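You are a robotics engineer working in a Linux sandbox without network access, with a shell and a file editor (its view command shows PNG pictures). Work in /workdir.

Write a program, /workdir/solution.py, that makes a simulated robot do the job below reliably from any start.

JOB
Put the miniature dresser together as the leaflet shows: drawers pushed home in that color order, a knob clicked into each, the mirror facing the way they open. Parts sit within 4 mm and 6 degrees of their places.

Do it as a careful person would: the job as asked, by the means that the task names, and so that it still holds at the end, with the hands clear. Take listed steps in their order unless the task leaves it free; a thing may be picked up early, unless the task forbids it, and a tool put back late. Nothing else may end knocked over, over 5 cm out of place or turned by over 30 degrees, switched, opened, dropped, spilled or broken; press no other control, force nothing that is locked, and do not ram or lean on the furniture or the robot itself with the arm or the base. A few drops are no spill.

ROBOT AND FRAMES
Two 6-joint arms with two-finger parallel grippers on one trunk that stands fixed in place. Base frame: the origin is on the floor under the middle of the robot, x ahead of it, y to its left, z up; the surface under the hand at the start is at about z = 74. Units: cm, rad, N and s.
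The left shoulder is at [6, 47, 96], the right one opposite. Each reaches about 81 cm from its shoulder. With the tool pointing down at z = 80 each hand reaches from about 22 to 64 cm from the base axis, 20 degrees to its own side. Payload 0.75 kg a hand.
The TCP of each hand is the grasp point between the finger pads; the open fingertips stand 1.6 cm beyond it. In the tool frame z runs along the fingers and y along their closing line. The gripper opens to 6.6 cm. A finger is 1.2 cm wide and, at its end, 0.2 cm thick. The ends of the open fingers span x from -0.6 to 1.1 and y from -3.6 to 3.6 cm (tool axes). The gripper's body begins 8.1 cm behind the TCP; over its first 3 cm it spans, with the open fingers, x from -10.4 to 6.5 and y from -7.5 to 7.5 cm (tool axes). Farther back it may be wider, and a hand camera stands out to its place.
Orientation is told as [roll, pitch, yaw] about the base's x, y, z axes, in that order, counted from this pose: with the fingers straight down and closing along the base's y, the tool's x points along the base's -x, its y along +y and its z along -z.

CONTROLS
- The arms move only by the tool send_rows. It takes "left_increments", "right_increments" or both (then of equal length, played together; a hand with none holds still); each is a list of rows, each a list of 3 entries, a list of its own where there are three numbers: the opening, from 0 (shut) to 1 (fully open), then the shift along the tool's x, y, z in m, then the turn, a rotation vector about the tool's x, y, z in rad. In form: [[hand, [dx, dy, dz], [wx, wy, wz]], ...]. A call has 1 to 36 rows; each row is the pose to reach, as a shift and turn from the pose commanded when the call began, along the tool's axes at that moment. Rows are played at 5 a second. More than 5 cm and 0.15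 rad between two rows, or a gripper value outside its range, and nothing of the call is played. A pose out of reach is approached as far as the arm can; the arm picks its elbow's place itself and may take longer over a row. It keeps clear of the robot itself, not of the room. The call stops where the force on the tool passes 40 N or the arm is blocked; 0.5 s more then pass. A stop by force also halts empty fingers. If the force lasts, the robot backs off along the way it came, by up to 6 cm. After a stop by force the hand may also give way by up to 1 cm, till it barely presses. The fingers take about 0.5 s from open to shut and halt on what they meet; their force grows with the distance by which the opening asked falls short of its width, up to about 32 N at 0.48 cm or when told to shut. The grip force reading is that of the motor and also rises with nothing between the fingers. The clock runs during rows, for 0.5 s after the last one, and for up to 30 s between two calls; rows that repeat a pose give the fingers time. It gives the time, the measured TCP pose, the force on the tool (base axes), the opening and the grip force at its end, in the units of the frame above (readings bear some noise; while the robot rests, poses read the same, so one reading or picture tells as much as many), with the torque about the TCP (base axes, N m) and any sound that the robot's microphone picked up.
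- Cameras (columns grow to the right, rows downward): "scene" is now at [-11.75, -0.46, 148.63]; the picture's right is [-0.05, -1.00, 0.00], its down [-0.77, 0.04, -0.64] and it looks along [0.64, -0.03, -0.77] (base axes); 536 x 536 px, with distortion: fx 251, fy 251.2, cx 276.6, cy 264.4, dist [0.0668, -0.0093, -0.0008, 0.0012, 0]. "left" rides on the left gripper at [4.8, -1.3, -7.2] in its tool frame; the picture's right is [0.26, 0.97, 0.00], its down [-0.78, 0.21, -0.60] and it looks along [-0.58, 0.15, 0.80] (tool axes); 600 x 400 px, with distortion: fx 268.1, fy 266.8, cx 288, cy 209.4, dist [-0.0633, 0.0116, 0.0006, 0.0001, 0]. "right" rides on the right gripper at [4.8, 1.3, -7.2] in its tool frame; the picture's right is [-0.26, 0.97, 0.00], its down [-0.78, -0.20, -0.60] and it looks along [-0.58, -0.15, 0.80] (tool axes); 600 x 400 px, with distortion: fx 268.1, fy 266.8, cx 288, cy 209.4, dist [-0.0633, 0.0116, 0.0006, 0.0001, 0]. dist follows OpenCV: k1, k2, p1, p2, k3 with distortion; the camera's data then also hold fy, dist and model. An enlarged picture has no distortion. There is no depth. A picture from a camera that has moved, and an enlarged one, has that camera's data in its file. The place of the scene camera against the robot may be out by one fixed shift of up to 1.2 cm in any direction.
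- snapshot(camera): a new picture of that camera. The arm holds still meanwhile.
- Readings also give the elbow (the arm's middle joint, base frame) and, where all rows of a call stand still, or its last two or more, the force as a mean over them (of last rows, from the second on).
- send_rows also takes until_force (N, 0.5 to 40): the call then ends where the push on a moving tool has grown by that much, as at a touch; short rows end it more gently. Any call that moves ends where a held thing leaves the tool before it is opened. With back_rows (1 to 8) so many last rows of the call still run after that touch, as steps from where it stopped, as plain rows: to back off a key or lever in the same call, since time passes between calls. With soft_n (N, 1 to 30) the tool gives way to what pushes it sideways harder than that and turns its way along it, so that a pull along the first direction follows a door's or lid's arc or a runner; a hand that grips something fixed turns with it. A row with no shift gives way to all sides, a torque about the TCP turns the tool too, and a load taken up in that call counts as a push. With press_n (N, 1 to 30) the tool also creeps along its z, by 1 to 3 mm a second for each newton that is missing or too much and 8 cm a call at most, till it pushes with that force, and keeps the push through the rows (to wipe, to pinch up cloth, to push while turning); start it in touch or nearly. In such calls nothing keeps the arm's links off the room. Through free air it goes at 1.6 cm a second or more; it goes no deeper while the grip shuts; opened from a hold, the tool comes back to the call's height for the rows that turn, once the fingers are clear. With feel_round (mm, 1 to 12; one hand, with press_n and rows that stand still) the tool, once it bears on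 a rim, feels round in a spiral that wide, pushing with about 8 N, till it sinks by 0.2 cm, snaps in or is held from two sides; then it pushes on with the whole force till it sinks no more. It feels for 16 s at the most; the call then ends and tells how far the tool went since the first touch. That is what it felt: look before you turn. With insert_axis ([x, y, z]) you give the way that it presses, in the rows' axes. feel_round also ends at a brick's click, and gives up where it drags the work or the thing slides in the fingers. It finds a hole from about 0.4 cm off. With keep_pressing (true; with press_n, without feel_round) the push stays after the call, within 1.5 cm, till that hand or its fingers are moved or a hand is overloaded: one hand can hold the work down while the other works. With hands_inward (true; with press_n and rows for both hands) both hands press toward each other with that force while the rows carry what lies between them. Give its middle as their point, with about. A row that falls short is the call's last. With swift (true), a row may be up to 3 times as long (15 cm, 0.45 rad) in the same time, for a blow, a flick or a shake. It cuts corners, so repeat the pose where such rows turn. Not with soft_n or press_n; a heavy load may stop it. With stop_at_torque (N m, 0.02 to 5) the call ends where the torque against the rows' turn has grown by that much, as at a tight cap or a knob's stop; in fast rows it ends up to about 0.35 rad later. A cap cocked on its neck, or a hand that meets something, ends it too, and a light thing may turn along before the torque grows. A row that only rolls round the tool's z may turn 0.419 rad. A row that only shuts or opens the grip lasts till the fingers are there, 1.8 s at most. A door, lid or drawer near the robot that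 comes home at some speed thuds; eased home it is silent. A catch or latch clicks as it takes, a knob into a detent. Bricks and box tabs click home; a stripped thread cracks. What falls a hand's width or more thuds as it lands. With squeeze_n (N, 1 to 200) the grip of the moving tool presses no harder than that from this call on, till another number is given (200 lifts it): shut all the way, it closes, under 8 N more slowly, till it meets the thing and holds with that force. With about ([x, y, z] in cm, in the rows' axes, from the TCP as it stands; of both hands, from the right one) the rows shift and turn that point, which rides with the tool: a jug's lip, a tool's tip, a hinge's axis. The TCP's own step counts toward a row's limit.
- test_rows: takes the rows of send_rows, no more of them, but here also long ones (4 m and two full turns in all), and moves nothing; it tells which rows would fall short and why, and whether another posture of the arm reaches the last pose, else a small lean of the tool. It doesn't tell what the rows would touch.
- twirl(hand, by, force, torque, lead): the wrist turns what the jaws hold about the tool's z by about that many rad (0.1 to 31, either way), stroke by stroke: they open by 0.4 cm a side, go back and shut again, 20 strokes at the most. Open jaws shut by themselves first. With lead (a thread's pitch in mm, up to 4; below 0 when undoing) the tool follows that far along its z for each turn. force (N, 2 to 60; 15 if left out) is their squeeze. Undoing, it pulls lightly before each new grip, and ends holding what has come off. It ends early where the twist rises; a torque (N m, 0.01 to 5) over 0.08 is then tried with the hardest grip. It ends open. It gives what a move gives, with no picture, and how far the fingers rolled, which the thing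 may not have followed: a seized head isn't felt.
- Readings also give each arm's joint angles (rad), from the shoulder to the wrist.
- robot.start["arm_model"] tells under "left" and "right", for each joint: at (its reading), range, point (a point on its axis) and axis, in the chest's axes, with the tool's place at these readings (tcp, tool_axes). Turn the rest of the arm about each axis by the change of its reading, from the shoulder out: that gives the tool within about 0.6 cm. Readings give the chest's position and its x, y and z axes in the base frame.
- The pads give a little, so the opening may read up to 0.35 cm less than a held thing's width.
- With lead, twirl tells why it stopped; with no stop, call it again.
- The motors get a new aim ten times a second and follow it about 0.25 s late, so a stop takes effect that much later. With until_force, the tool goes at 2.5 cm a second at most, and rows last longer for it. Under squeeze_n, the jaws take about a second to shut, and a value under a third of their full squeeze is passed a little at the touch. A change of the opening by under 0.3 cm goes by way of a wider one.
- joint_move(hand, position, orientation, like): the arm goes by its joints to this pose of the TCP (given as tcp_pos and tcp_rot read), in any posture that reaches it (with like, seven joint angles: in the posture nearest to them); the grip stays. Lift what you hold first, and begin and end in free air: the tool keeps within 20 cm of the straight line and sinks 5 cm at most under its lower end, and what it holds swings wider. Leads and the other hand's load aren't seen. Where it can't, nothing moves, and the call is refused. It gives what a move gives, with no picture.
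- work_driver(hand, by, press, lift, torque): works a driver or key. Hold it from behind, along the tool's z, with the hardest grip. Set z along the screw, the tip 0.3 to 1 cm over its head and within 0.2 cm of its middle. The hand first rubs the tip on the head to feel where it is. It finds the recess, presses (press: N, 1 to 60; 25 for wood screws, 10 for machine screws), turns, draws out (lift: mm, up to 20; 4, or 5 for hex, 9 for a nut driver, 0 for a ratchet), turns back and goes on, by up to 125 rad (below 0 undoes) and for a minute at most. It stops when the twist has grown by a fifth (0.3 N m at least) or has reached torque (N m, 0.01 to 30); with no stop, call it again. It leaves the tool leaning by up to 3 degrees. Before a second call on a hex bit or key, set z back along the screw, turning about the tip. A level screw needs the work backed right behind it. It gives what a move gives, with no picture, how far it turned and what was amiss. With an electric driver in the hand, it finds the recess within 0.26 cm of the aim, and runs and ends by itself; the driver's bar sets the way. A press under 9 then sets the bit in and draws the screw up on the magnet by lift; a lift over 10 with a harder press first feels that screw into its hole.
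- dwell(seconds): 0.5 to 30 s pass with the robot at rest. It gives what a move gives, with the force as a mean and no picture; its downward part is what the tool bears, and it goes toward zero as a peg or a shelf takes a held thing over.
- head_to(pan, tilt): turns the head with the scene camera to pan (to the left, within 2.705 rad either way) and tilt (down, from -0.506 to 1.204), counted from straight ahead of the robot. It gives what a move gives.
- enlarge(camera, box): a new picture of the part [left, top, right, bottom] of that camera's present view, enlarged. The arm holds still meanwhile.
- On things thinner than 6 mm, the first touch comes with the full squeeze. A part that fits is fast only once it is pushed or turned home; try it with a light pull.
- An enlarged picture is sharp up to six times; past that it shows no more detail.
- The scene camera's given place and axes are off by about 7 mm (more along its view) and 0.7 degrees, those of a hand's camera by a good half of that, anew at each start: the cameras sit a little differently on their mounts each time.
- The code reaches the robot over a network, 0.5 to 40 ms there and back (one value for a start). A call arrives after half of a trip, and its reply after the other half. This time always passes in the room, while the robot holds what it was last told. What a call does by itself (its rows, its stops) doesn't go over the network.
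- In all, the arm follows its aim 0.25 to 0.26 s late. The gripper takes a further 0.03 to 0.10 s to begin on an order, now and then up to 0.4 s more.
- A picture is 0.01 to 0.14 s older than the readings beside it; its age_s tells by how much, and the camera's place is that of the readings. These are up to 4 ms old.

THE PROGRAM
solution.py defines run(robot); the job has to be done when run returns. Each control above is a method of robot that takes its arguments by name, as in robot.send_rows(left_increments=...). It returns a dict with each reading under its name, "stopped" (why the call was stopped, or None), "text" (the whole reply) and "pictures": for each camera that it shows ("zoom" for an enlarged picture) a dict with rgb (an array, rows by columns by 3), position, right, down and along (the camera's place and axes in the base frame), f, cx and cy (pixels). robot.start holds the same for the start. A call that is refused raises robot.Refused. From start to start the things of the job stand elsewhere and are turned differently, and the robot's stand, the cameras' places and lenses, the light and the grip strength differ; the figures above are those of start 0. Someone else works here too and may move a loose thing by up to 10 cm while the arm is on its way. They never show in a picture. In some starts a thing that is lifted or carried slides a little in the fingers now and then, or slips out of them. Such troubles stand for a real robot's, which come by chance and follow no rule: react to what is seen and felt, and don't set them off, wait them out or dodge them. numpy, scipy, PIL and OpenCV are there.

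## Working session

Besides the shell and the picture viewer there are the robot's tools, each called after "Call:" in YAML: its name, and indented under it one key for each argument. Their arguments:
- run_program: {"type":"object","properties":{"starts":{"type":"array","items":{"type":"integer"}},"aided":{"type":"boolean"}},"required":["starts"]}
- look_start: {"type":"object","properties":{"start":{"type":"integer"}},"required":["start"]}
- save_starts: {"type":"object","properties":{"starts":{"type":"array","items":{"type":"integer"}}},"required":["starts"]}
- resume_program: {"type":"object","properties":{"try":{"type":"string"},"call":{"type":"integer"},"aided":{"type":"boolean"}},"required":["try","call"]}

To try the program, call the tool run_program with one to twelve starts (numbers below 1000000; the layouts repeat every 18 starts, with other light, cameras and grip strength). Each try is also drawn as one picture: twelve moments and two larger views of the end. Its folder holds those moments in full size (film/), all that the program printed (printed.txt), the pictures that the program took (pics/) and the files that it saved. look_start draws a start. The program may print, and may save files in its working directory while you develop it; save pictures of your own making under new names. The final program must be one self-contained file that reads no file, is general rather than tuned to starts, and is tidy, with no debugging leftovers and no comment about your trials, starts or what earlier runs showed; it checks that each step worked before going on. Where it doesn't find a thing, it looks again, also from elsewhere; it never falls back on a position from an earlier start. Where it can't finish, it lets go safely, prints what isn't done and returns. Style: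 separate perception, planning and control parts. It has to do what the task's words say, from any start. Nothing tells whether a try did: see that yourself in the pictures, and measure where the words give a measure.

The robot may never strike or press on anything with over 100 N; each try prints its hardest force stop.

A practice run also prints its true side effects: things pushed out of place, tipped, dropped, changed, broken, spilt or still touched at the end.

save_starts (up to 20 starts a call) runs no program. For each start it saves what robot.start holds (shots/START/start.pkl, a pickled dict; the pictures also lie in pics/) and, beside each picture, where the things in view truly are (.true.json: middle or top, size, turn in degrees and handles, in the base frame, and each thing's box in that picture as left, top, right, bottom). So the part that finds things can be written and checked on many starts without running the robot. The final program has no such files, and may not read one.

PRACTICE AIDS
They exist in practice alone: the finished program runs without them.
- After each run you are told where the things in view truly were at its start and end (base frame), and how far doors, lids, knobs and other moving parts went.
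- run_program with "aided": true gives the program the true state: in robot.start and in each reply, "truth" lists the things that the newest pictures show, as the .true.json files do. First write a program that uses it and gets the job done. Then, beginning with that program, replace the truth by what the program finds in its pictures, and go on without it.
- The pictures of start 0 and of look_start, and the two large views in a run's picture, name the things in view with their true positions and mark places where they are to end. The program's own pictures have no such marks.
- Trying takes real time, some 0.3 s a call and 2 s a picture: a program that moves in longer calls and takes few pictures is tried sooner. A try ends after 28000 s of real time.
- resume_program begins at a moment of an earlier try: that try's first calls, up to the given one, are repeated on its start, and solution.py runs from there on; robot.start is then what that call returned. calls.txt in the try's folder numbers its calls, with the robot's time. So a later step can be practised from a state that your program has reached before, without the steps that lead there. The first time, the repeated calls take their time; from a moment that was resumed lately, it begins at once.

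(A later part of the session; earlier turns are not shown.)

Call:
run_program:
  starts: [41,49,56,64,65,68,69,70,71,72,73,75]
  aided: true

```text
start 41: the program ran to its end; ended at 1780 s after 917 calls; force stops 0; side effects: mini top is still touched; mini knob1 is still touched; picture: runs/031_start41/film.png
truly, at the start (base frame, cm): miniature dresser middle [50.0, 1.8, 85.7], turned -89.0 degrees; shelf board middle [40.0, -13.7, 78.6], turned -90.0 degrees; shelf board middle [46.0, -13.7, 78.6], turned -90.0 degrees; shelf board middle [52.0, -13.7, 78.6], turned -90.0 degrees; dresser top middle [48.5, -29.8, 75.2], turned -5.0 degrees; oval mirror middle [34.0, -13.7, 78.3], turned -90.0 degrees; blue drawer middle [39.3, 2.6, 78.4], turned 109.0 degrees; teal drawer middle [51.9, 31.5, 78.4], turned -84.0 degrees; green drawer middle [33.2, 20.6, 78.4], turned -89.0 degrees; cream drawer middle [52.1, 13.4, 78.4], turned -12.0 degrees; copper knob middle [27.3, -30.2, 75.4], turned 20.0 degrees; copper knob middle [33.8, -22.1, 74.8], turned -178.0 degrees; copper knob middle [26.7, 6.7, 75.4], turned -89.0 degrees; leaflet middle [64.2, 20.3, 99.5], turned -90.0 degrees; door key middle [36.3, 42.5, 77.5], turned -90.0 degrees; thumb nut middle [33.0, 49.0, 74.8], turned 90.0 degrees
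truly, at the end (base frame, cm): miniature dresser middle [47.7, 1.7, 85.7], turned -87.0 degrees; shelf board middle [47.4, 1.7, 82.7], turned -87.0 degrees; shelf board middle [47.4, 1.6, 87.4], turned -87.0 degrees; shelf board middle [47.3, 1.6, 92.1], turned -88.0 degrees; dresser top middle [47.6, 1.6, 97.8], turned -87.0 degrees; oval mirror middle [34.0, -13.7, 78.3], turned -90.0 degrees; blue drawer middle [47.4, 1.7, 80.3], turned -87.0 degrees; teal drawer middle [47.4, 1.7, 85.0], turned -87.0 degrees; green drawer middle [47.4, 1.6, 89.7], turned -87.0 degrees; cream drawer middle [47.4, 1.8, 94.4], turned -87.0 degrees; copper knob middle [42.4, 1.5, 80.3], turned -88.0 degrees; copper knob middle [39.7, 1.6, 93.8], turned 105.0 degrees; copper knob middle [42.4, 1.3, 89.7], turned -87.0 degrees; copper knob middle [42.4, 1.5, 85.0], turned 93.0 degrees; leaflet middle [64.2, 20.3, 99.5], turned -90.0 degrees; door key middle [36.3, 42.5, 77.5], turned -90.0 degrees
lay the carcass down: the knob is not where it was thought to be
forced weak squeeze
rock_down #263 0.29
fit the green drawer's knob: the knob and its seat are not where they were thought to be
fit the green drawer's knob: the knob and its seat are not where they were thought to be
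fit the cream drawer's knob: the knob does not go in
== end #917 t=1780 real=4731

start 49: the program ran to its end; ended at 1848 s after 951 calls; force stops 0; side effects: none; picture: runs/031_start49/film.png
truly, at the start (base frame, cm): miniature dresser middle [53.9, 7.2, 85.7], turned -87.0 degrees; shelf board middle [45.0, -8.7, 78.6], turned -90.0 degrees; shelf board middle [51.0, -8.7, 78.6], turned -90.0 degrees; shelf board middle [57.0, -8.7, 78.6], turned -90.0 degrees; dresser top middle [54.6, -23.4, 75.2], turned 0.0 degrees; oval mirror middle [39.0, -8.7, 78.3], turned -90.0 degrees; blue drawer middle [47.6, 21.5, 78.4], turned -156.0 degrees; teal drawer middle [47.3, 39.3, 78.4], turned -52.0 degrees; green drawer middle [32.8, 13.5, 78.4], turned -101.0 degrees; cream drawer middle [35.7, 29.6, 78.4], turned 55.0 degrees; copper knob middle [33.1, -26.9, 75.4], turned 135.0 degrees; copper knob middle [43.9, 6.3, 75.4], turned -4.0 degrees; copper knob middle [45.9, -26.3, 74.8], turned 91.0 degrees; leaflet middle [69.1, 25.3, 99.5], turned -90.0 degrees; door key middle [41.2, 47.5, 77.5], turned -90.0 degrees; thumb nut middle [38.0, 54.0, 74.8], turned 90.0 degrees
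truly, at the end (base frame, cm): miniature dresser middle [46.1, 6.7, 85.7], turned -88.0 degrees; shelf board middle [45.9, 6.7, 82.7], turned -88.0 degrees; shelf board middle [45.9, 6.7, 87.4], turned -88.0 degrees; shelf board middle [45.8, 6.7, 92.1], turned -88.0 degrees; dresser top middle [46.1, 6.6, 97.8], turned -88.0 degrees; oval mirror middle [39.1, -5.8, 78.4], turned -91.0 degrees; blue drawer middle [45.9, 6.7, 80.3], turned -88.0 degrees; teal drawer middle [45.9, 6.8, 85.0], turned -88.0 degrees; green drawer middle [45.9, 6.8, 89.7], turned -87.0 degrees; cream drawer middle [45.9, 6.8, 94.4], turned -88.0 degrees; copper knob middle [40.8, 6.5, 80.3], turned 92.0 degrees; copper knob middle [40.8, 6.6, 89.7], turned -88.0 degrees; copper knob middle [40.9, 6.6, 85.0], turned 92.0 degrees; copper knob middle [40.9, 6.6, 94.4], turned -87.0 degrees; door key middle [41.2, 47.5, 77.5], turned -90.0 degrees; red t-shirt middle [41.6, -47.8, 77.4], its own corners (two of the hem, then the upper outer ends) [[32.8, -44.4, 74.2], [42.8, -57.1, 74.1], [45.2, -49.5, 74.1], [37.6, -39.3, 74.1]], the middle of its top edge [48.5, -43.2, 75.0], 21% lying open
fit the mirror: the right arm cannot reach a pose
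fit the mirror: the mirror is not to be found
fit the mirror: the mirror is not to be found
fit the mirror: the mirror is not to be found
fit the mirror: the mirror is not to be found
fit the mirror: the mirror is not to be found
fit the mirror: the mirror is not to be found
Not done: fit the mirror
== end #951 t=1844 real=4003

start 56: the program ran to its end; ended at 1218 s after 690 calls; force stops 0; side effects: none; picture: runs/031_start56/film.png
truly, at the start (base frame, cm): miniature dresser middle [49.8, -12.2, 85.7], turned -90.0 degrees; shelf board middle [40.0, -28.7, 78.6], turned -90.0 degrees; shelf board middle [46.0, -28.7, 78.6], turned -90.0 degrees; shelf board middle [52.0, -28.7, 78.6], turned -90.0 degrees; dresser top middle [49.5, -43.4, 75.2], turned 0.0 degrees; oval mirror middle [34.0, -28.7, 78.3], turned -90.0 degrees; blue drawer middle [35.7, 15.0, 78.4], turned -90.0 degrees; teal drawer middle [50.6, 15.7, 78.4], turned 76.0 degrees; green drawer middle [30.2, -2.3, 78.4], turned 117.0 degrees; cream drawer middle [45.8, 2.2, 78.4], turned -31.0 degrees; copper knob middle [29.5, -25.7, 75.4], turned -25.0 degrees; copper knob middle [37.5, -16.1, 75.4], turned 32.0 degrees; copper knob middle [27.5, -31.6, 75.4], turned -159.0 degrees; door key middle [36.3, 27.5, 77.5], turned -90.0 degrees; leaflet middle [64.2, 5.3, 99.5], turned -90.0 degrees; thumb nut middle [33.0, 34.0, 74.8], turned 90.0 degrees
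truly, at the end (base frame, cm): miniature dresser middle [46.9, -10.4, 85.7], turned -95.0 degrees; shelf board middle [46.6, -10.3, 82.7], turned -95.0 degrees; shelf board middle [46.6, -10.3, 87.4], turned 85.0 degrees; shelf board middle [46.6, -10.4, 92.1], turned -95.0 degrees; dresser top middle [46.8, -10.4, 97.8], turned -94.0 degrees; oval mirror middle [34.0, -28.7, 78.3], turned -90.0 degrees; blue drawer middle [46.6, -10.3, 80.3], turned -95.0 degrees; teal drawer middle [46.6, -10.3, 85.0], turned -95.0 degrees; green drawer middle [46.6, -10.3, 89.7], turned -95.0 degrees; cream drawer middle [46.5, -10.5, 94.4], turned -95.0 degrees; copper knob middle [41.6, -9.9, 80.3], turned -95.0 degrees; copper knob middle [41.6, -9.9, 85.0], turned -95.0 degrees; copper knob middle [37.5, -40.7, 75.8], turned 65.0 degrees; thumb nut middle [33.0, 39.5, 74.8], turned 90.0 degrees; door key middle [36.3, 27.5, 77.5], turned -90.0 degrees; thumb nut middle [33.0, 34.0, 74.8], turned 90.0 degrees
fit the green drawer's knob: no room to hold the dresser
fit the green drawer's knob: no room to hold the dresser
fit the green drawer's knob: no room to hold the dresser
fit the green drawer's knob: no room to hold the dresser
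fit the green drawer's knob: no room to hold the dresser
fit the green drawer's knob: no room to hold the dresser
fit the green drawer's knob: no room to hold the dresser
Not done: fit the green drawer's knob; fit the cream drawer's knob; fit the mirror
== end #690 t=1218 real=2902

start 64: the program ran to its end; ended at 1950 s after 1072 calls; force stops 0; side effects: none; picture: runs/031_start64/film.png
truly, at the start (base frame, cm): miniature dresser middle [55.0, -3.0, 85.7], turned -98.0 degrees; shelf board middle [45.0, -23.7, 78.6], turned -90.0 degrees; shelf board middle [51.0, -23.7, 78.6], turned -90.0 degrees; shelf board middle [57.0, -23.7, 78.6], turned -90.0 degrees; dresser top middle [54.4, -40.6, 75.2], turned 59.0 degrees; oval mirror middle [39.0, -23.7, 78.3], turned -90.0 degrees; blue drawer middle [45.3, 0.0, 78.4], turned 90.0 degrees; teal drawer middle [55.3, 19.1, 78.4], turned -79.0 degrees; green drawer middle [47.5, 20.2, 78.4], turned 78.0 degrees; cream drawer middle [36.1, 13.6, 78.4], turned 37.0 degrees; copper knob middle [42.1, -10.6, 75.4], turned 50.0 degrees; copper knob middle [40.2, -45.4, 75.4], turned 140.0 degrees; copper knob middle [46.6, -8.3, 75.4], turned 93.0 degrees; copper knob middle [30.8, -45.2, 75.4], turned 71.0 degrees; door key middle [41.3, 32.5, 77.5], turned -90.0 degrees; leaflet middle [69.2, 10.3, 99.5], turned -90.0 degrees
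truly, at the end (base frame, cm): miniature dresser middle [46.1, 1.6, 85.7], turned -77.0 degrees; shelf board middle [45.9, 1.6, 82.7], turned -77.0 degrees; shelf board middle [45.8, 1.6, 87.4], turned -77.0 degrees; shelf board middle [45.9, 1.6, 92.1], turned -77.0 degrees; dresser top middle [46.1, 1.6, 97.8], turned -77.0 degrees; oval mirror middle [38.9, -21.1, 78.3], turned -87.0 degrees; blue drawer middle [45.9, 1.7, 80.3], turned -77.0 degrees; teal drawer middle [45.9, 1.7, 85.0], turned -77.0 degrees; green drawer middle [45.9, 1.6, 89.7], turned -77.0 degrees; cream drawer middle [45.9, 1.7, 94.4], turned -77.0 degrees; copper knob middle [40.9, 0.6, 94.4], turned -77.0 degrees; copper knob middle [41.0, 0.6, 80.3], turned -77.0 degrees; copper knob middle [41.0, 0.5, 89.7], turned -77.0 degrees; copper knob middle [41.0, 0.6, 85.0], turned 103.0 degrees; door key middle [41.3, 32.5, 77.5], turned -90.0 degrees; thumb nut middle [38.0, 39.0, 74.8], turned 90.0 degrees
fit the blue drawer: the hand is held up on its way to the blue
fit the mirror: the right arm cannot reach a pose
fit the mirror: the mirror does not go in
fit the mirror: the mirror is not to be found
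fit the mirror: the mirror is not to be found
fit the mirror: the mirror is not to be found
fit the mirror: the mirror is not to be found
fit the mirror: the mirror is not to be found
Not done: fit the mirror
== end #1072 t=1946 real=4252

start 65: the program ran to its end; ended at 1368 s after 723 calls; force stops 0; side effects: none; picture: runs/031_start65/film.png
truly, at the start (base frame, cm): miniature dresser middle [39.7, 3.1, 85.7], turned 3.0 degrees; shelf board middle [45.0, -13.7, 78.6], turned -90.0 degrees; shelf board middle [51.0, -13.7, 78.6], turned -90.0 degrees; shelf board middle [57.0, -13.7, 78.6], turned -90.0 degrees; dresser top middle [54.3, -28.4, 75.2], turned 1.0 degrees; oval mirror middle [39.0, -13.7, 78.3], turned -90.0 degrees; blue drawer middle [39.8, 17.0, 78.4], turned -100.0 degrees; teal drawer middle [58.2, 27.8, 78.4], turned -82.0 degrees; green drawer middle [45.7, 30.0, 78.4], turned -68.0 degrees; cream drawer middle [57.6, 16.1, 78.4], turned -17.0 degrees; copper knob middle [32.7, -24.5, 75.4], turned -117.0 degrees; copper knob middle [60.2, -7.3, 75.4], turned -82.0 degrees; copper knob middle [60.6, -20.0, 75.4], turned -47.0 degrees; copper knob middle [34.0, -11.1, 75.4], turned 12.0 degrees; leaflet middle [69.2, 20.3, 99.5], turned -90.0 degrees; door key middle [41.3, 42.5, 77.5], turned -90.0 degrees
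truly, at the end (base frame, cm): miniature dresser middle [45.3, 2.4, 85.7], turned -90.0 degrees; shelf board middle [45.0, 2.4, 82.7], turned -90.0 degrees; shelf board middle [45.0, 2.4, 87.4], turned -90.0 degrees; shelf board middle [45.0, 2.5, 92.1], turned -90.0 degrees; dresser top middle [45.3, 2.5, 97.8], turned -90.0 degrees; oval mirror middle [46.4, 2.5, 101.7], turned -91.0 degrees; blue drawer middle [45.0, 2.5, 80.3], turned -90.0 degrees; teal drawer middle [45.0, 2.5, 85.0], turned -90.0 degrees; green drawer middle [45.0, 2.5, 89.7], turned -90.0 degrees; cream drawer middle [45.0, 2.5, 94.4], turned -90.0 degrees; copper knob middle [40.0, 2.6, 80.3], turned -90.0 degrees; copper knob middle [40.0, 2.6, 89.7], turned -90.0 degrees; copper knob middle [40.0, 2.6, 94.4], turned 90.0 degrees; copper knob middle [40.0, 2.5, 85.0], turned -90.0 degrees; door key middle [41.3, 42.5, 77.5], turned -90.0 degrees; thumb nut middle [38.0, 49.0, 74.8], turned 90.0 degrees
fit the cream drawer: the left arm cannot reach a pose
The dresser is together.
== end #723 t=1368 real=3506

start 68: the program ran to its end; ended at 1190 s after 642 calls; force stops 0; side effects: none; picture: runs/031_start68/film.png
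truly, at the start (base frame, cm): miniature dresser middle [49.2, 9.7, 85.7], turned -85.0 degrees; shelf board middle [40.0, -8.7, 78.6], turned -90.0 degrees; shelf board middle [46.0, -8.7, 78.6], turned -90.0 degrees; shelf board middle [52.0, -8.7, 78.6], turned -90.0 degrees; dresser top middle [49.3, -23.5, 75.2], turned 3.0 degrees; oval mirror middle [34.0, -8.7, 78.3], turned -90.0 degrees; blue drawer middle [35.8, 20.0, 78.4], turned 7.0 degrees; teal drawer middle [47.0, 34.3, 78.4], turned 42.0 degrees; green drawer middle [34.3, 37.1, 78.4], turned -3.0 degrees; cream drawer middle [50.5, 21.0, 78.4], turned 179.0 degrees; copper knob middle [29.1, -9.8, 75.4], turned -172.0 degrees; copper knob middle [33.4, 6.3, 75.4], turned 146.0 degrees; copper knob middle [38.9, -28.6, 75.4], turned 91.0 degrees; copper knob middle [35.6, -17.1, 75.4], turned -26.0 degrees; leaflet middle [64.2, 25.3, 99.5], turned -90.0 degrees; door key middle [36.3, 47.5, 77.5], turned -90.0 degrees
truly, at the end (base frame, cm): miniature dresser middle [46.4, 5.8, 85.7], turned -88.0 degrees; shelf board middle [46.2, 5.8, 82.7], turned -88.0 degrees; shelf board middle [46.2, 5.8, 87.4], turned -88.0 degrees; shelf board middle [46.0, 5.8, 92.1], turned -88.0 degrees; dresser top middle [46.4, 5.8, 97.8], turned -88.0 degrees; oval mirror middle [47.5, 5.9, 101.7], turned -89.0 degrees; blue drawer middle [46.2, 5.9, 80.3], turned -88.0 degrees; teal drawer middle [46.2, 5.9, 85.0], turned -88.0 degrees; green drawer middle [46.2, 5.9, 89.7], turned -88.0 degrees; cream drawer middle [46.2, 5.9, 94.4], turned -88.0 degrees; copper knob middle [41.1, 5.6, 85.0], turned 92.0 degrees; copper knob middle [41.2, 5.7, 94.4], turned -88.0 degrees; copper knob middle [41.2, 5.7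, 80.3], turned 92.0 degrees; copper knob middle [41.1, 5.7, 89.7], turned -88.0 degrees; door key middle [36.3, 47.5, 77.5], turned -90.0 degrees; red t-shirt middle [36.6, -47.8, 77.4], its own corners (two of the hem, then the upper outer ends) [[27.8, -44.4, 74.2], [37.8, -57.1, 74.1], [40.2, -49.5, 74.1], [32.6, -39.3, 74.1]], the middle of its top edge [43.5, -43.3, 75.0], 21% lying open
The dresser is together.
== end #642 t=1190 real=3053

start 69: the program ran to its end; ended at 1227 s after 688 calls; force stops 0; side effects: none; picture: runs/031_start69/film.png
truly, at the start (base frame, cm): miniature dresser middle [52.6, 3.3, 85.7], turned 93.0 degrees; shelf board middle [45.0, -13.7, 78.6], turned -90.0 degrees; shelf board middle [51.0, -13.7, 78.6], turned -90.0 degrees; shelf board middle [57.0, -13.7, 78.6], turned -90.0 degrees; dresser top middle [52.9, -28.2, 75.2], turned -4.0 degrees; oval mirror middle [39.0, -13.7, 78.3], turned -90.0 degrees; blue drawer middle [36.5, -0.1, 78.4], turned -125.0 degrees; teal drawer middle [58.4, 19.0, 78.4], turned -85.0 degrees; green drawer middle [45.6, 30.0, 78.4], turned 34.0 degrees; cream drawer middle [45.6, 19.2, 78.4], turned 20.0 degrees; copper knob middle [37.5, -25.7, 75.8], turned 90.0 degrees; copper knob middle [40.1, -21.7, 75.4], turned -116.0 degrees; copper knob middle [36.0, -14.4, 75.4], turned 38.0 degrees; copper knob middle [44.4, 3.3, 75.4], turned 2.0 degrees; leaflet middle [69.1, 20.3, 99.5], turned -90.0 degrees
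truly, at the end (base frame, cm): miniature dresser middle [46.3, 2.2, 85.7], turned -87.0 degrees; shelf board middle [46.0, 2.2, 82.7], turned -87.0 degrees; shelf board middle [46.0, 2.2, 87.4], turned -87.0 degrees; shelf board middle [46.0, 2.3, 92.1], turned -87.0 degrees; dresser top middle [46.2, 2.2, 97.8], turned -87.0 degrees; oval mirror middle [47.4, 2.3, 101.7], turned -89.0 degrees; blue drawer middle [46.0, 2.3, 80.3], turned -87.0 degrees; teal drawer middle [46.0, 2.3, 85.0], turned -87.0 degrees; green drawer middle [46.0, 2.3, 89.7], turned -87.0 degrees; cream drawer middle [46.0, 2.3, 94.4], turned -87.0 degrees; copper knob middle [41.0, 2.1, 89.7], turned 93.0 degrees; copper knob middle [41.0, 2.1, 94.4], turned -87.0 degrees; copper knob middle [41.0, 2.1, 85.0], turned -87.0 degrees; copper knob middle [41.0, 2.1, 80.3], turned 93.0 degrees; door key middle [41.2, 42.5, 77.5], turned -90.0 degrees; thumb nut middle [38.0, 49.0, 74.8], turned 90.0 degrees
fit the blue drawer: the hand is held up on its way to the blue
The dresser is together.
== end #688 t=1226 real=3059

start 70: the program ran to its end; ended at 1884 s after 1004 calls; force stops 1, the hardest at 61 N; side effects: none; picture: runs/031_start70/film.png
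truly, at the start (base frame, cm): miniature dresser middle [38.3, 1.7, 85.7], turned -119.0 degrees; shelf board middle [40.0, -18.7, 78.6], turned -90.0 degrees; shelf board middle [46.0, -18.7, 78.6], turned -90.0 degrees; shelf board middle [52.0, -18.7, 78.6], turned -90.0 degrees; dresser top middle [46.3, -38.8, 75.2], turned 177.0 degrees; oval mirror middle [34.0, -18.7, 78.3], turned -90.0 degrees; blue drawer middle [29.9, 27.1, 78.4], turned -79.0 degrees; teal drawer middle [34.0, 14.5, 78.4], turned -1.0 degrees; green drawer middle [46.7, 26.4, 78.4], turned 9.0 degrees; cream drawer middle [52.8, 3.9, 78.4], turned 40.0 degrees; copper knob middle [30.3, -25.7, 75.4], turned 170.0 degrees; copper knob middle [27.6, -39.4, 75.4], turned -100.0 degrees; copper knob middle [27.2, -35.2, 75.4], turned -75.0 degrees; copper knob middle [27.2, -12.0, 75.4], turned -129.0 degrees; leaflet middle [64.2, 15.3, 99.5], turned -90.0 degrees; door key middle [36.3, 37.5, 77.5], turned -90.0 degrees
truly, at the end (base frame, cm): miniature dresser middle [46.6, 0.2, 85.7], turned -88.0 degrees; shelf board middle [46.3, 0.2, 82.7], turned 92.0 degrees; shelf board middle [46.3, 0.2, 87.4], turned -88.0 degrees; shelf board middle [46.3, 0.2, 92.1], turned -88.0 degrees; dresser top middle [46.5, 0.2, 97.8], turned -88.0 degrees; oval mirror middle [34.0, -18.7, 78.3], turned -90.0 degrees; blue drawer middle [46.4, 0.3, 80.3], turned -88.0 degrees; teal drawer middle [46.3, 0.3, 85.0], turned -88.0 degrees; green drawer middle [46.3, 0.3, 89.7], turned -88.0 degrees; cream drawer middle [46.3, 0.1, 94.4], turned -88.0 degrees; copper knob middle [41.3, 0.1, 89.7], turned 92.0 degrees; copper knob middle [41.3, 0.1, 85.0], turned -88.0 degrees; copper knob middle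 [41.3, 0.1, 80.3], turned -88.0 degrees; copper knob middle [25.1, -7.6, 74.8], turned -144.0 degrees; door key middle [36.3, 37.5, 77.5], turned -90.0 degrees; thumb nut middle [33.0, 44.0, 74.8], turned 90.0 degrees
fit shelf 1: the shelf does not go in
stand the carcass up: the hand is held up on its way to the carcass
fit the teal drawer's knob: the knob is not where it was thought to be
fit the cream drawer's knob: the knob is not to be found
fit the cream drawer's knob: the knob is not to be found
fit the cream drawer's knob: the knob is not to be found
fit the cream drawer's knob: the knob is not to be found
fit the cream drawer's knob: the knob is not to be found
fit the cream drawer's knob: the knob is not to be found
fit the cream drawer's knob: the knob is not to be found
Not done: fit the cream drawer's knob; fit the mirror
== end #1004 t=1881 real=4221

start 71: the program ran to its end; ended at 1483 s after 846 calls; force stops 0; side effects: mini knob1 on the floor; picture: runs/031_start71/film.png
truly, at the start (base frame, cm): miniature dresser middle [52.0, 7.3, 85.7], turned -73.0 degrees; shelf board middle [45.0, -13.7, 78.6], turned -90.0 degrees; shelf board middle [51.0, -13.7, 78.6], turned -90.0 degrees; shelf board middle [57.0, -13.7, 78.6], turned -90.0 degrees; dresser top middle [54.5, -28.4, 75.2], turned 0.0 degrees; oval mirror middle [39.0, -13.7, 78.3], turned -90.0 degrees; blue drawer middle [37.6, 15.2, 78.4], turned 120.0 degrees; teal drawer middle [51.3, 32.5, 78.4], turned 118.0 degrees; green drawer middle [35.0, 32.7, 78.4], turned -50.0 degrees; cream drawer middle [53.9, 20.8, 78.4], turned -164.0 degrees; copper knob middle [33.2, -5.8, 75.4], turned 116.0 degrees; copper knob middle [32.2, -25.1, 75.4], turned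 115.0 degrees; copper knob middle [34.1, -16.8, 75.4], turned -157.0 degrees; copper knob middle [34.2, 5.8, 75.4], turned -74.0 degrees; leaflet middle [69.4, 17.6, 99.5], turned -90.0 degrees; door key middle [41.3, 42.5, 77.5], turned -90.0 degrees
truly, at the end (base frame, cm): miniature dresser middle [46.4, 1.4, 85.7], turned -87.0 degrees; shelf board middle [46.1, 1.5, 82.7], turned -87.0 degrees; shelf board middle [46.1, 1.4, 87.4], turned -87.0 degrees; shelf board middle [46.1, 1.5, 92.1], turned -87.0 degrees; dresser top middle [46.4, 1.4, 97.8], turned -87.0 degrees; oval mirror middle [39.0, -13.7, 78.3], turned -90.0 degrees; blue drawer middle [46.1, 1.3, 80.3], turned -87.0 degrees; teal drawer middle [46.1, 1.5, 85.0], turned -87.0 degrees; green drawer middle [46.1, 1.5, 89.7], turned -87.0 degrees; cream drawer middle [46.1, 1.4, 94.4], turned -87.0 degrees; copper knob middle [41.1, 1.2, 85.0], turned -87.0 degrees; copper knob middle [41.1, 1.1, 80.3], turned 93.0 degrees; copper knob middle [41.1, 1.2, 89.7], turned -87.0 degrees; door key middle [41.3, 42.5, 77.5], turned -90.0 degrees; red t-shirt middle [41.6, -52.8, 77.4], its own corners (two of the hem, then the upper outer ends) [[32.8, -49.4, 74.2], [42.8, -62.1, 74.1], [45.2, -54.5, 74.1], [37.6, -44.3, 74.1]], the middle of its top edge [48.5, -48.3, 75.0], 21% lying open; thumb nut middle [38.0, 49.0, 74.8], turned 90.0 degrees
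fit the blue drawer's knob: the knob is not where it was thought to be
fit the cream drawer's knob: the knob is not to be found
fit the cream drawer's knob: the knob is not to be found
fit the cream drawer's knob: the knob is not to be found
fit the cream drawer's knob: the knob is not to be found
fit the cream drawer's knob: the knob is not to be found
fit the cream drawer's knob: the knob is not to be found
fit the cream drawer's knob: the knob is not to be found
Not done: fit the cream drawer's knob; fit the mirror
== end #846 t=1482 real=3407

start 72: the program ran to its end; ended at 1509 s after 606 calls; force stops 0; side effects: none; picture: runs/031_start72/film.png
truly, at the start (base frame, cm): miniature dresser middle [37.4, 2.5, 85.7], turned -9.0 degrees; shelf board middle [40.0, -18.7, 78.6], turned -90.0 degrees; shelf board middle [46.0, -18.7, 78.6], turned -90.0 degrees; shelf board middle [52.0, -18.7, 78.6], turned -90.0 degrees; dresser top middle [48.5, -33.8, 75.2], turned -2.0 degrees; oval mirror middle [34.0, -18.7, 78.3], turned -90.0 degrees; blue drawer middle [33.8, 16.3, 78.4], turned 115.0 degrees; teal drawer middle [53.1, 27.4, 78.4], turned 60.0 degrees; green drawer middle [40.1, 28.6, 78.4], turned 42.0 degrees; cream drawer middle [45.0, 14.9, 78.4], turned -36.0 degrees; copper knob middle [37.0, -27.2, 75.4], turned 13.0 degrees; copper knob middle [32.5, -35.7, 75.8], turned 90.0 degrees; copper knob middle [27.4, -33.9, 75.4], turned -15.0 degrees; leaflet middle [64.2, 15.3, 99.5], turned -90.0 degrees; door key middle [36.3, 37.5, 77.5], turned -90.0 degrees; thumb nut middle [33.0, 44.0, 74.8], turned 90.0 degrees
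truly, at the end (base frame, cm): miniature dresser middle [51.2, -0.2, 86.1], turned -86.0 degrees; shelf board middle [49.3, -0.3, 83.9], turned 94.0 degrees; shelf board middle [52.1, -0.1, 87.6], turned -86.0 degrees; shelf board middle [55.0, 0.1, 91.3], turned -86.0 degrees; dresser top middle [58.6, 0.4, 95.7], turned -86.0 degrees; oval mirror middle [34.0, -18.7, 78.3], turned -90.0 degrees; blue drawer middle [47.8, -0.3, 82.0], turned -86.0 degrees; teal drawer middle [38.6, -7.6, 80.7], turned -124.0 degrees; green drawer middle [53.5, -0.1, 89.4], turned -86.0 degrees; cream drawer middle [56.4, 0.2, 93.1], turned -86.0 degrees; copper knob middle [37.0, -27.2, 75.4], turned 13.0 degrees; copper knob middle [32.5, -35.7, 75.8], turned 90.0 degrees; copper knob middle [43.8, -0.6, 85.0], turned -20.0 degrees; copper knob middle [37.6, -30.7, 75.8], turned 98.0 degrees; door key middle [36.3, 37.5, 77.5], turned -90.0 degrees; thumb nut middle [33.0, 44.0, 74.8], turned 90.0 degrees
fit the teal drawer's knob: the knob and its seat are not where they were thought to be
fit the teal drawer's knob: the fingers missed the top
fit the teal drawer's knob: the fingers missed the top
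fit the teal drawer's knob: the carcass is not where it was thought to be
fit the teal drawer's knob: the carcass is not where it was thought to be
fit the teal drawer's knob: the carcass is not where it was thought to be
fit the teal drawer's knob: the carcass is not where it was thought to be
Not done: fit the teal drawer's knob; fit the green drawer's knob; fit the cream drawer's knob; fit the mirror
== end #606 t=1509 real=4154

start 73: the program ran to its end; ended at 1186 s after 677 calls; force stops 0; side effects: none; picture: runs/031_start73/film.png
truly, at the start (base frame, cm): miniature dresser middle [49.8, -2.2, 85.7], turned -90.0 degrees; shelf board middle [40.0, -18.7, 78.6], turned -90.0 degrees; shelf board middle [46.0, -18.7, 78.6], turned -90.0 degrees; shelf board middle [52.0, -18.7, 78.6], turned -90.0 degrees; dresser top middle [49.4, -32.7, 75.2], turned -2.0 degrees; oval mirror middle [34.0, -18.7, 78.3], turned -90.0 degrees; blue drawer middle [40.3, 14.9, 78.4], turned -176.0 degrees; teal drawer middle [48.6, 23.1, 78.4], turned -8.0 degrees; green drawer middle [33.3, 26.4, 78.4], turned -172.0 degrees; cream drawer middle [53.3, 12.2, 78.4], turned -102.0 degrees; copper knob middle [27.9, -29.1, 75.4], turned 157.0 degrees; copper knob middle [36.3, -40.7, 75.4], turned -108.0 degrees; copper knob middle [36.4, -0.9, 75.4], turned -36.0 degrees; copper knob middle [29.0, -16.3, 75.4], turned 127.0 degrees; leaflet middle [64.1, 13.8, 99.5], turned -90.0 degrees; door key middle [36.3, 37.5, 77.5], turned -90.0 degrees
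truly, at the end (base frame, cm): miniature dresser middle [46.1, -3.2, 85.7], turned -89.0 degrees; shelf board middle [45.8, -3.3, 82.7], turned 91.0 degrees; shelf board middle [45.8, -3.2, 87.4], turned -89.0 degrees; shelf board middle [45.8, -3.2, 92.1], turned -89.0 degrees; dresser top middle [46.0, -3.2, 97.8], turned -90.0 degrees; oval mirror middle [47.2, -3.2, 101.7], turned -90.0 degrees; blue drawer middle [45.8, -3.1, 80.3], turned -89.0 degrees; teal drawer middle [45.8, -3.1, 85.0], turned -89.0 degrees; green drawer middle [45.8, -3.1, 89.7], turned -89.0 degrees; cream drawer middle [45.8, -3.1, 94.4], turned -89.0 degrees; copper knob middle [40.8, -3.2, 89.7], turned 91.0 degrees; copper knob middle [40.8, -3.2, 80.3], turned -89.0 degrees; copper knob middle [40.8, -3.2, 94.4], turned 91.0 degrees; copper knob middle [40.8, -3.2, 85.0], turned 91.0 degrees; door key middle [36.3, 37.5, 77.5], turned -90.0 degrees; thumb nut middle [33.0, 44.0, 74.8], turned 90.0 degrees
The dresser is together.
== end #677 t=1185 real=2971

start 75: the program ran to its end; ended at 857 s after 401 calls; force stops 0; side effects: none; picture: runs/031_start75/film.png
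truly, at the start (base frame, cm): miniature dresser middle [55.3, -8.7, 85.7], turned -93.0 degrees; shelf board middle [45.0, -23.7, 78.6], turned -90.0 degrees; shelf board middle [51.0, -23.7, 78.6], turned -90.0 degrees; shelf board middle [57.0, -23.7, 78.6], turned -90.0 degrees; dresser top middle [53.2, -42.1, 75.2], turned -163.0 degrees; oval mirror middle [39.0, -23.7, 78.3], turned -90.0 degrees; blue drawer middle [42.0, 20.4, 78.4], turned 111.0 degrees; teal drawer middle [50.0, 4.0, 78.4], turned 2.0 degrees; green drawer middle [57.6, 19.2, 78.4], turned 99.0 degrees; cream drawer middle [45.8, -6.8, 78.4], turned 92.0 degrees; copper knob middle [42.1, -32.2, 75.4], turned -130.0 degrees; copper knob middle [37.5, -40.7, 75.8], turned 90.0 degrees; copper knob middle [32.0, -38.3, 75.4], turned 56.0 degrees; copper knob middle [36.8, -11.4, 75.4], turned 109.0 degrees; door key middle [41.3, 32.5, 77.5], turned -90.0 degrees; leaflet middle [69.2, 10.3, 99.5], turned -90.0 degrees
truly, at the end (base frame, cm): miniature dresser middle [44.3, -8.1, 85.7], turned -90.0 degrees; shelf board middle [44.1, -8.0, 82.7], turned 90.0 degrees; shelf board middle [44.1, -8.0, 87.4], turned -90.0 degrees; shelf board middle [44.1, -8.0, 92.1], turned -90.0 degrees; dresser top middle [51.3, -42.8, 75.8], turned -164.0 degrees; oval mirror middle [39.0, -23.7, 78.3], turned -90.0 degrees; blue drawer middle [42.0, 20.4, 78.4], turned 111.0 degrees; teal drawer middle [31.4, 10.4, 78.4], turned -90.0 degrees; green drawer middle [57.6, 19.2, 78.4], turned 99.0 degrees; cream drawer middle [30.8, -27.4, 78.4], turned -91.0 degrees; copper knob middle [42.1, -32.2, 75.4], turned -130.0 degrees; copper knob middle [37.5, -40.7, 75.8], turned 90.0 degrees; copper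 knob middle [32.0, -38.3, 75.4], turned 56.0 degrees; copper knob middle [42.5, -40.7, 75.8], turned -73.0 degrees; door key middle [41.3, 32.5, 77.5], turned -90.0 degrees; thumb nut middle [38.0, 39.0, 74.8], turned 90.0 degrees
fit the top: the right arm stopped: stopped in row 8 (right hand): the held thing left the tool; the commanded pose is now the measured one
fit the top: no way to move the top
fit the top: no way to move the top
fit the top: the top is not to be found
fit the top: the hand is held up on its way to the top
fit the top: the top is not where it was thought to be
fit the top: the fingers missed the top
Not done: fit the top; fit the cream drawer; fit the green drawer; fit the teal drawer; fit the blue drawer; make sure of shelf 3; make sure of shelf 2; fit the blue drawer's knob; fit the teal drawer's knob; fit the green drawer's knob; fit the cream drawer's knob; fit the mirror
== end #401 t=856 real=1983
```

```bash
cd /workdir; ls; wc -l src/*.py; ls runs | tail -20
```

```text
dev
pics
runs
shots
solution.py
src
src_planA
src_v10
src_v11
src_v12
src_v13
src_v14
src_v7
src_v8
src_v9
start0
v
   191 src/a_geometry.py
   195 src/b_shapes.py
   450 src/c_vision.py
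   417 src/d_finding.py
   560 src/e_planning.py
   390 src/f_control.py
   488 src/g_skills.py
   145 src/h_job.py
  2836 total
030_start56
030_start58
030_start59
030_start62
030_start64
030_start65
030_start66
030_start67
031_start41
031_start49
031_start56
031_start64
031_start65
031_start68
031_start69
031_start70
031_start71
031_start72
031_start73
031_start75
```

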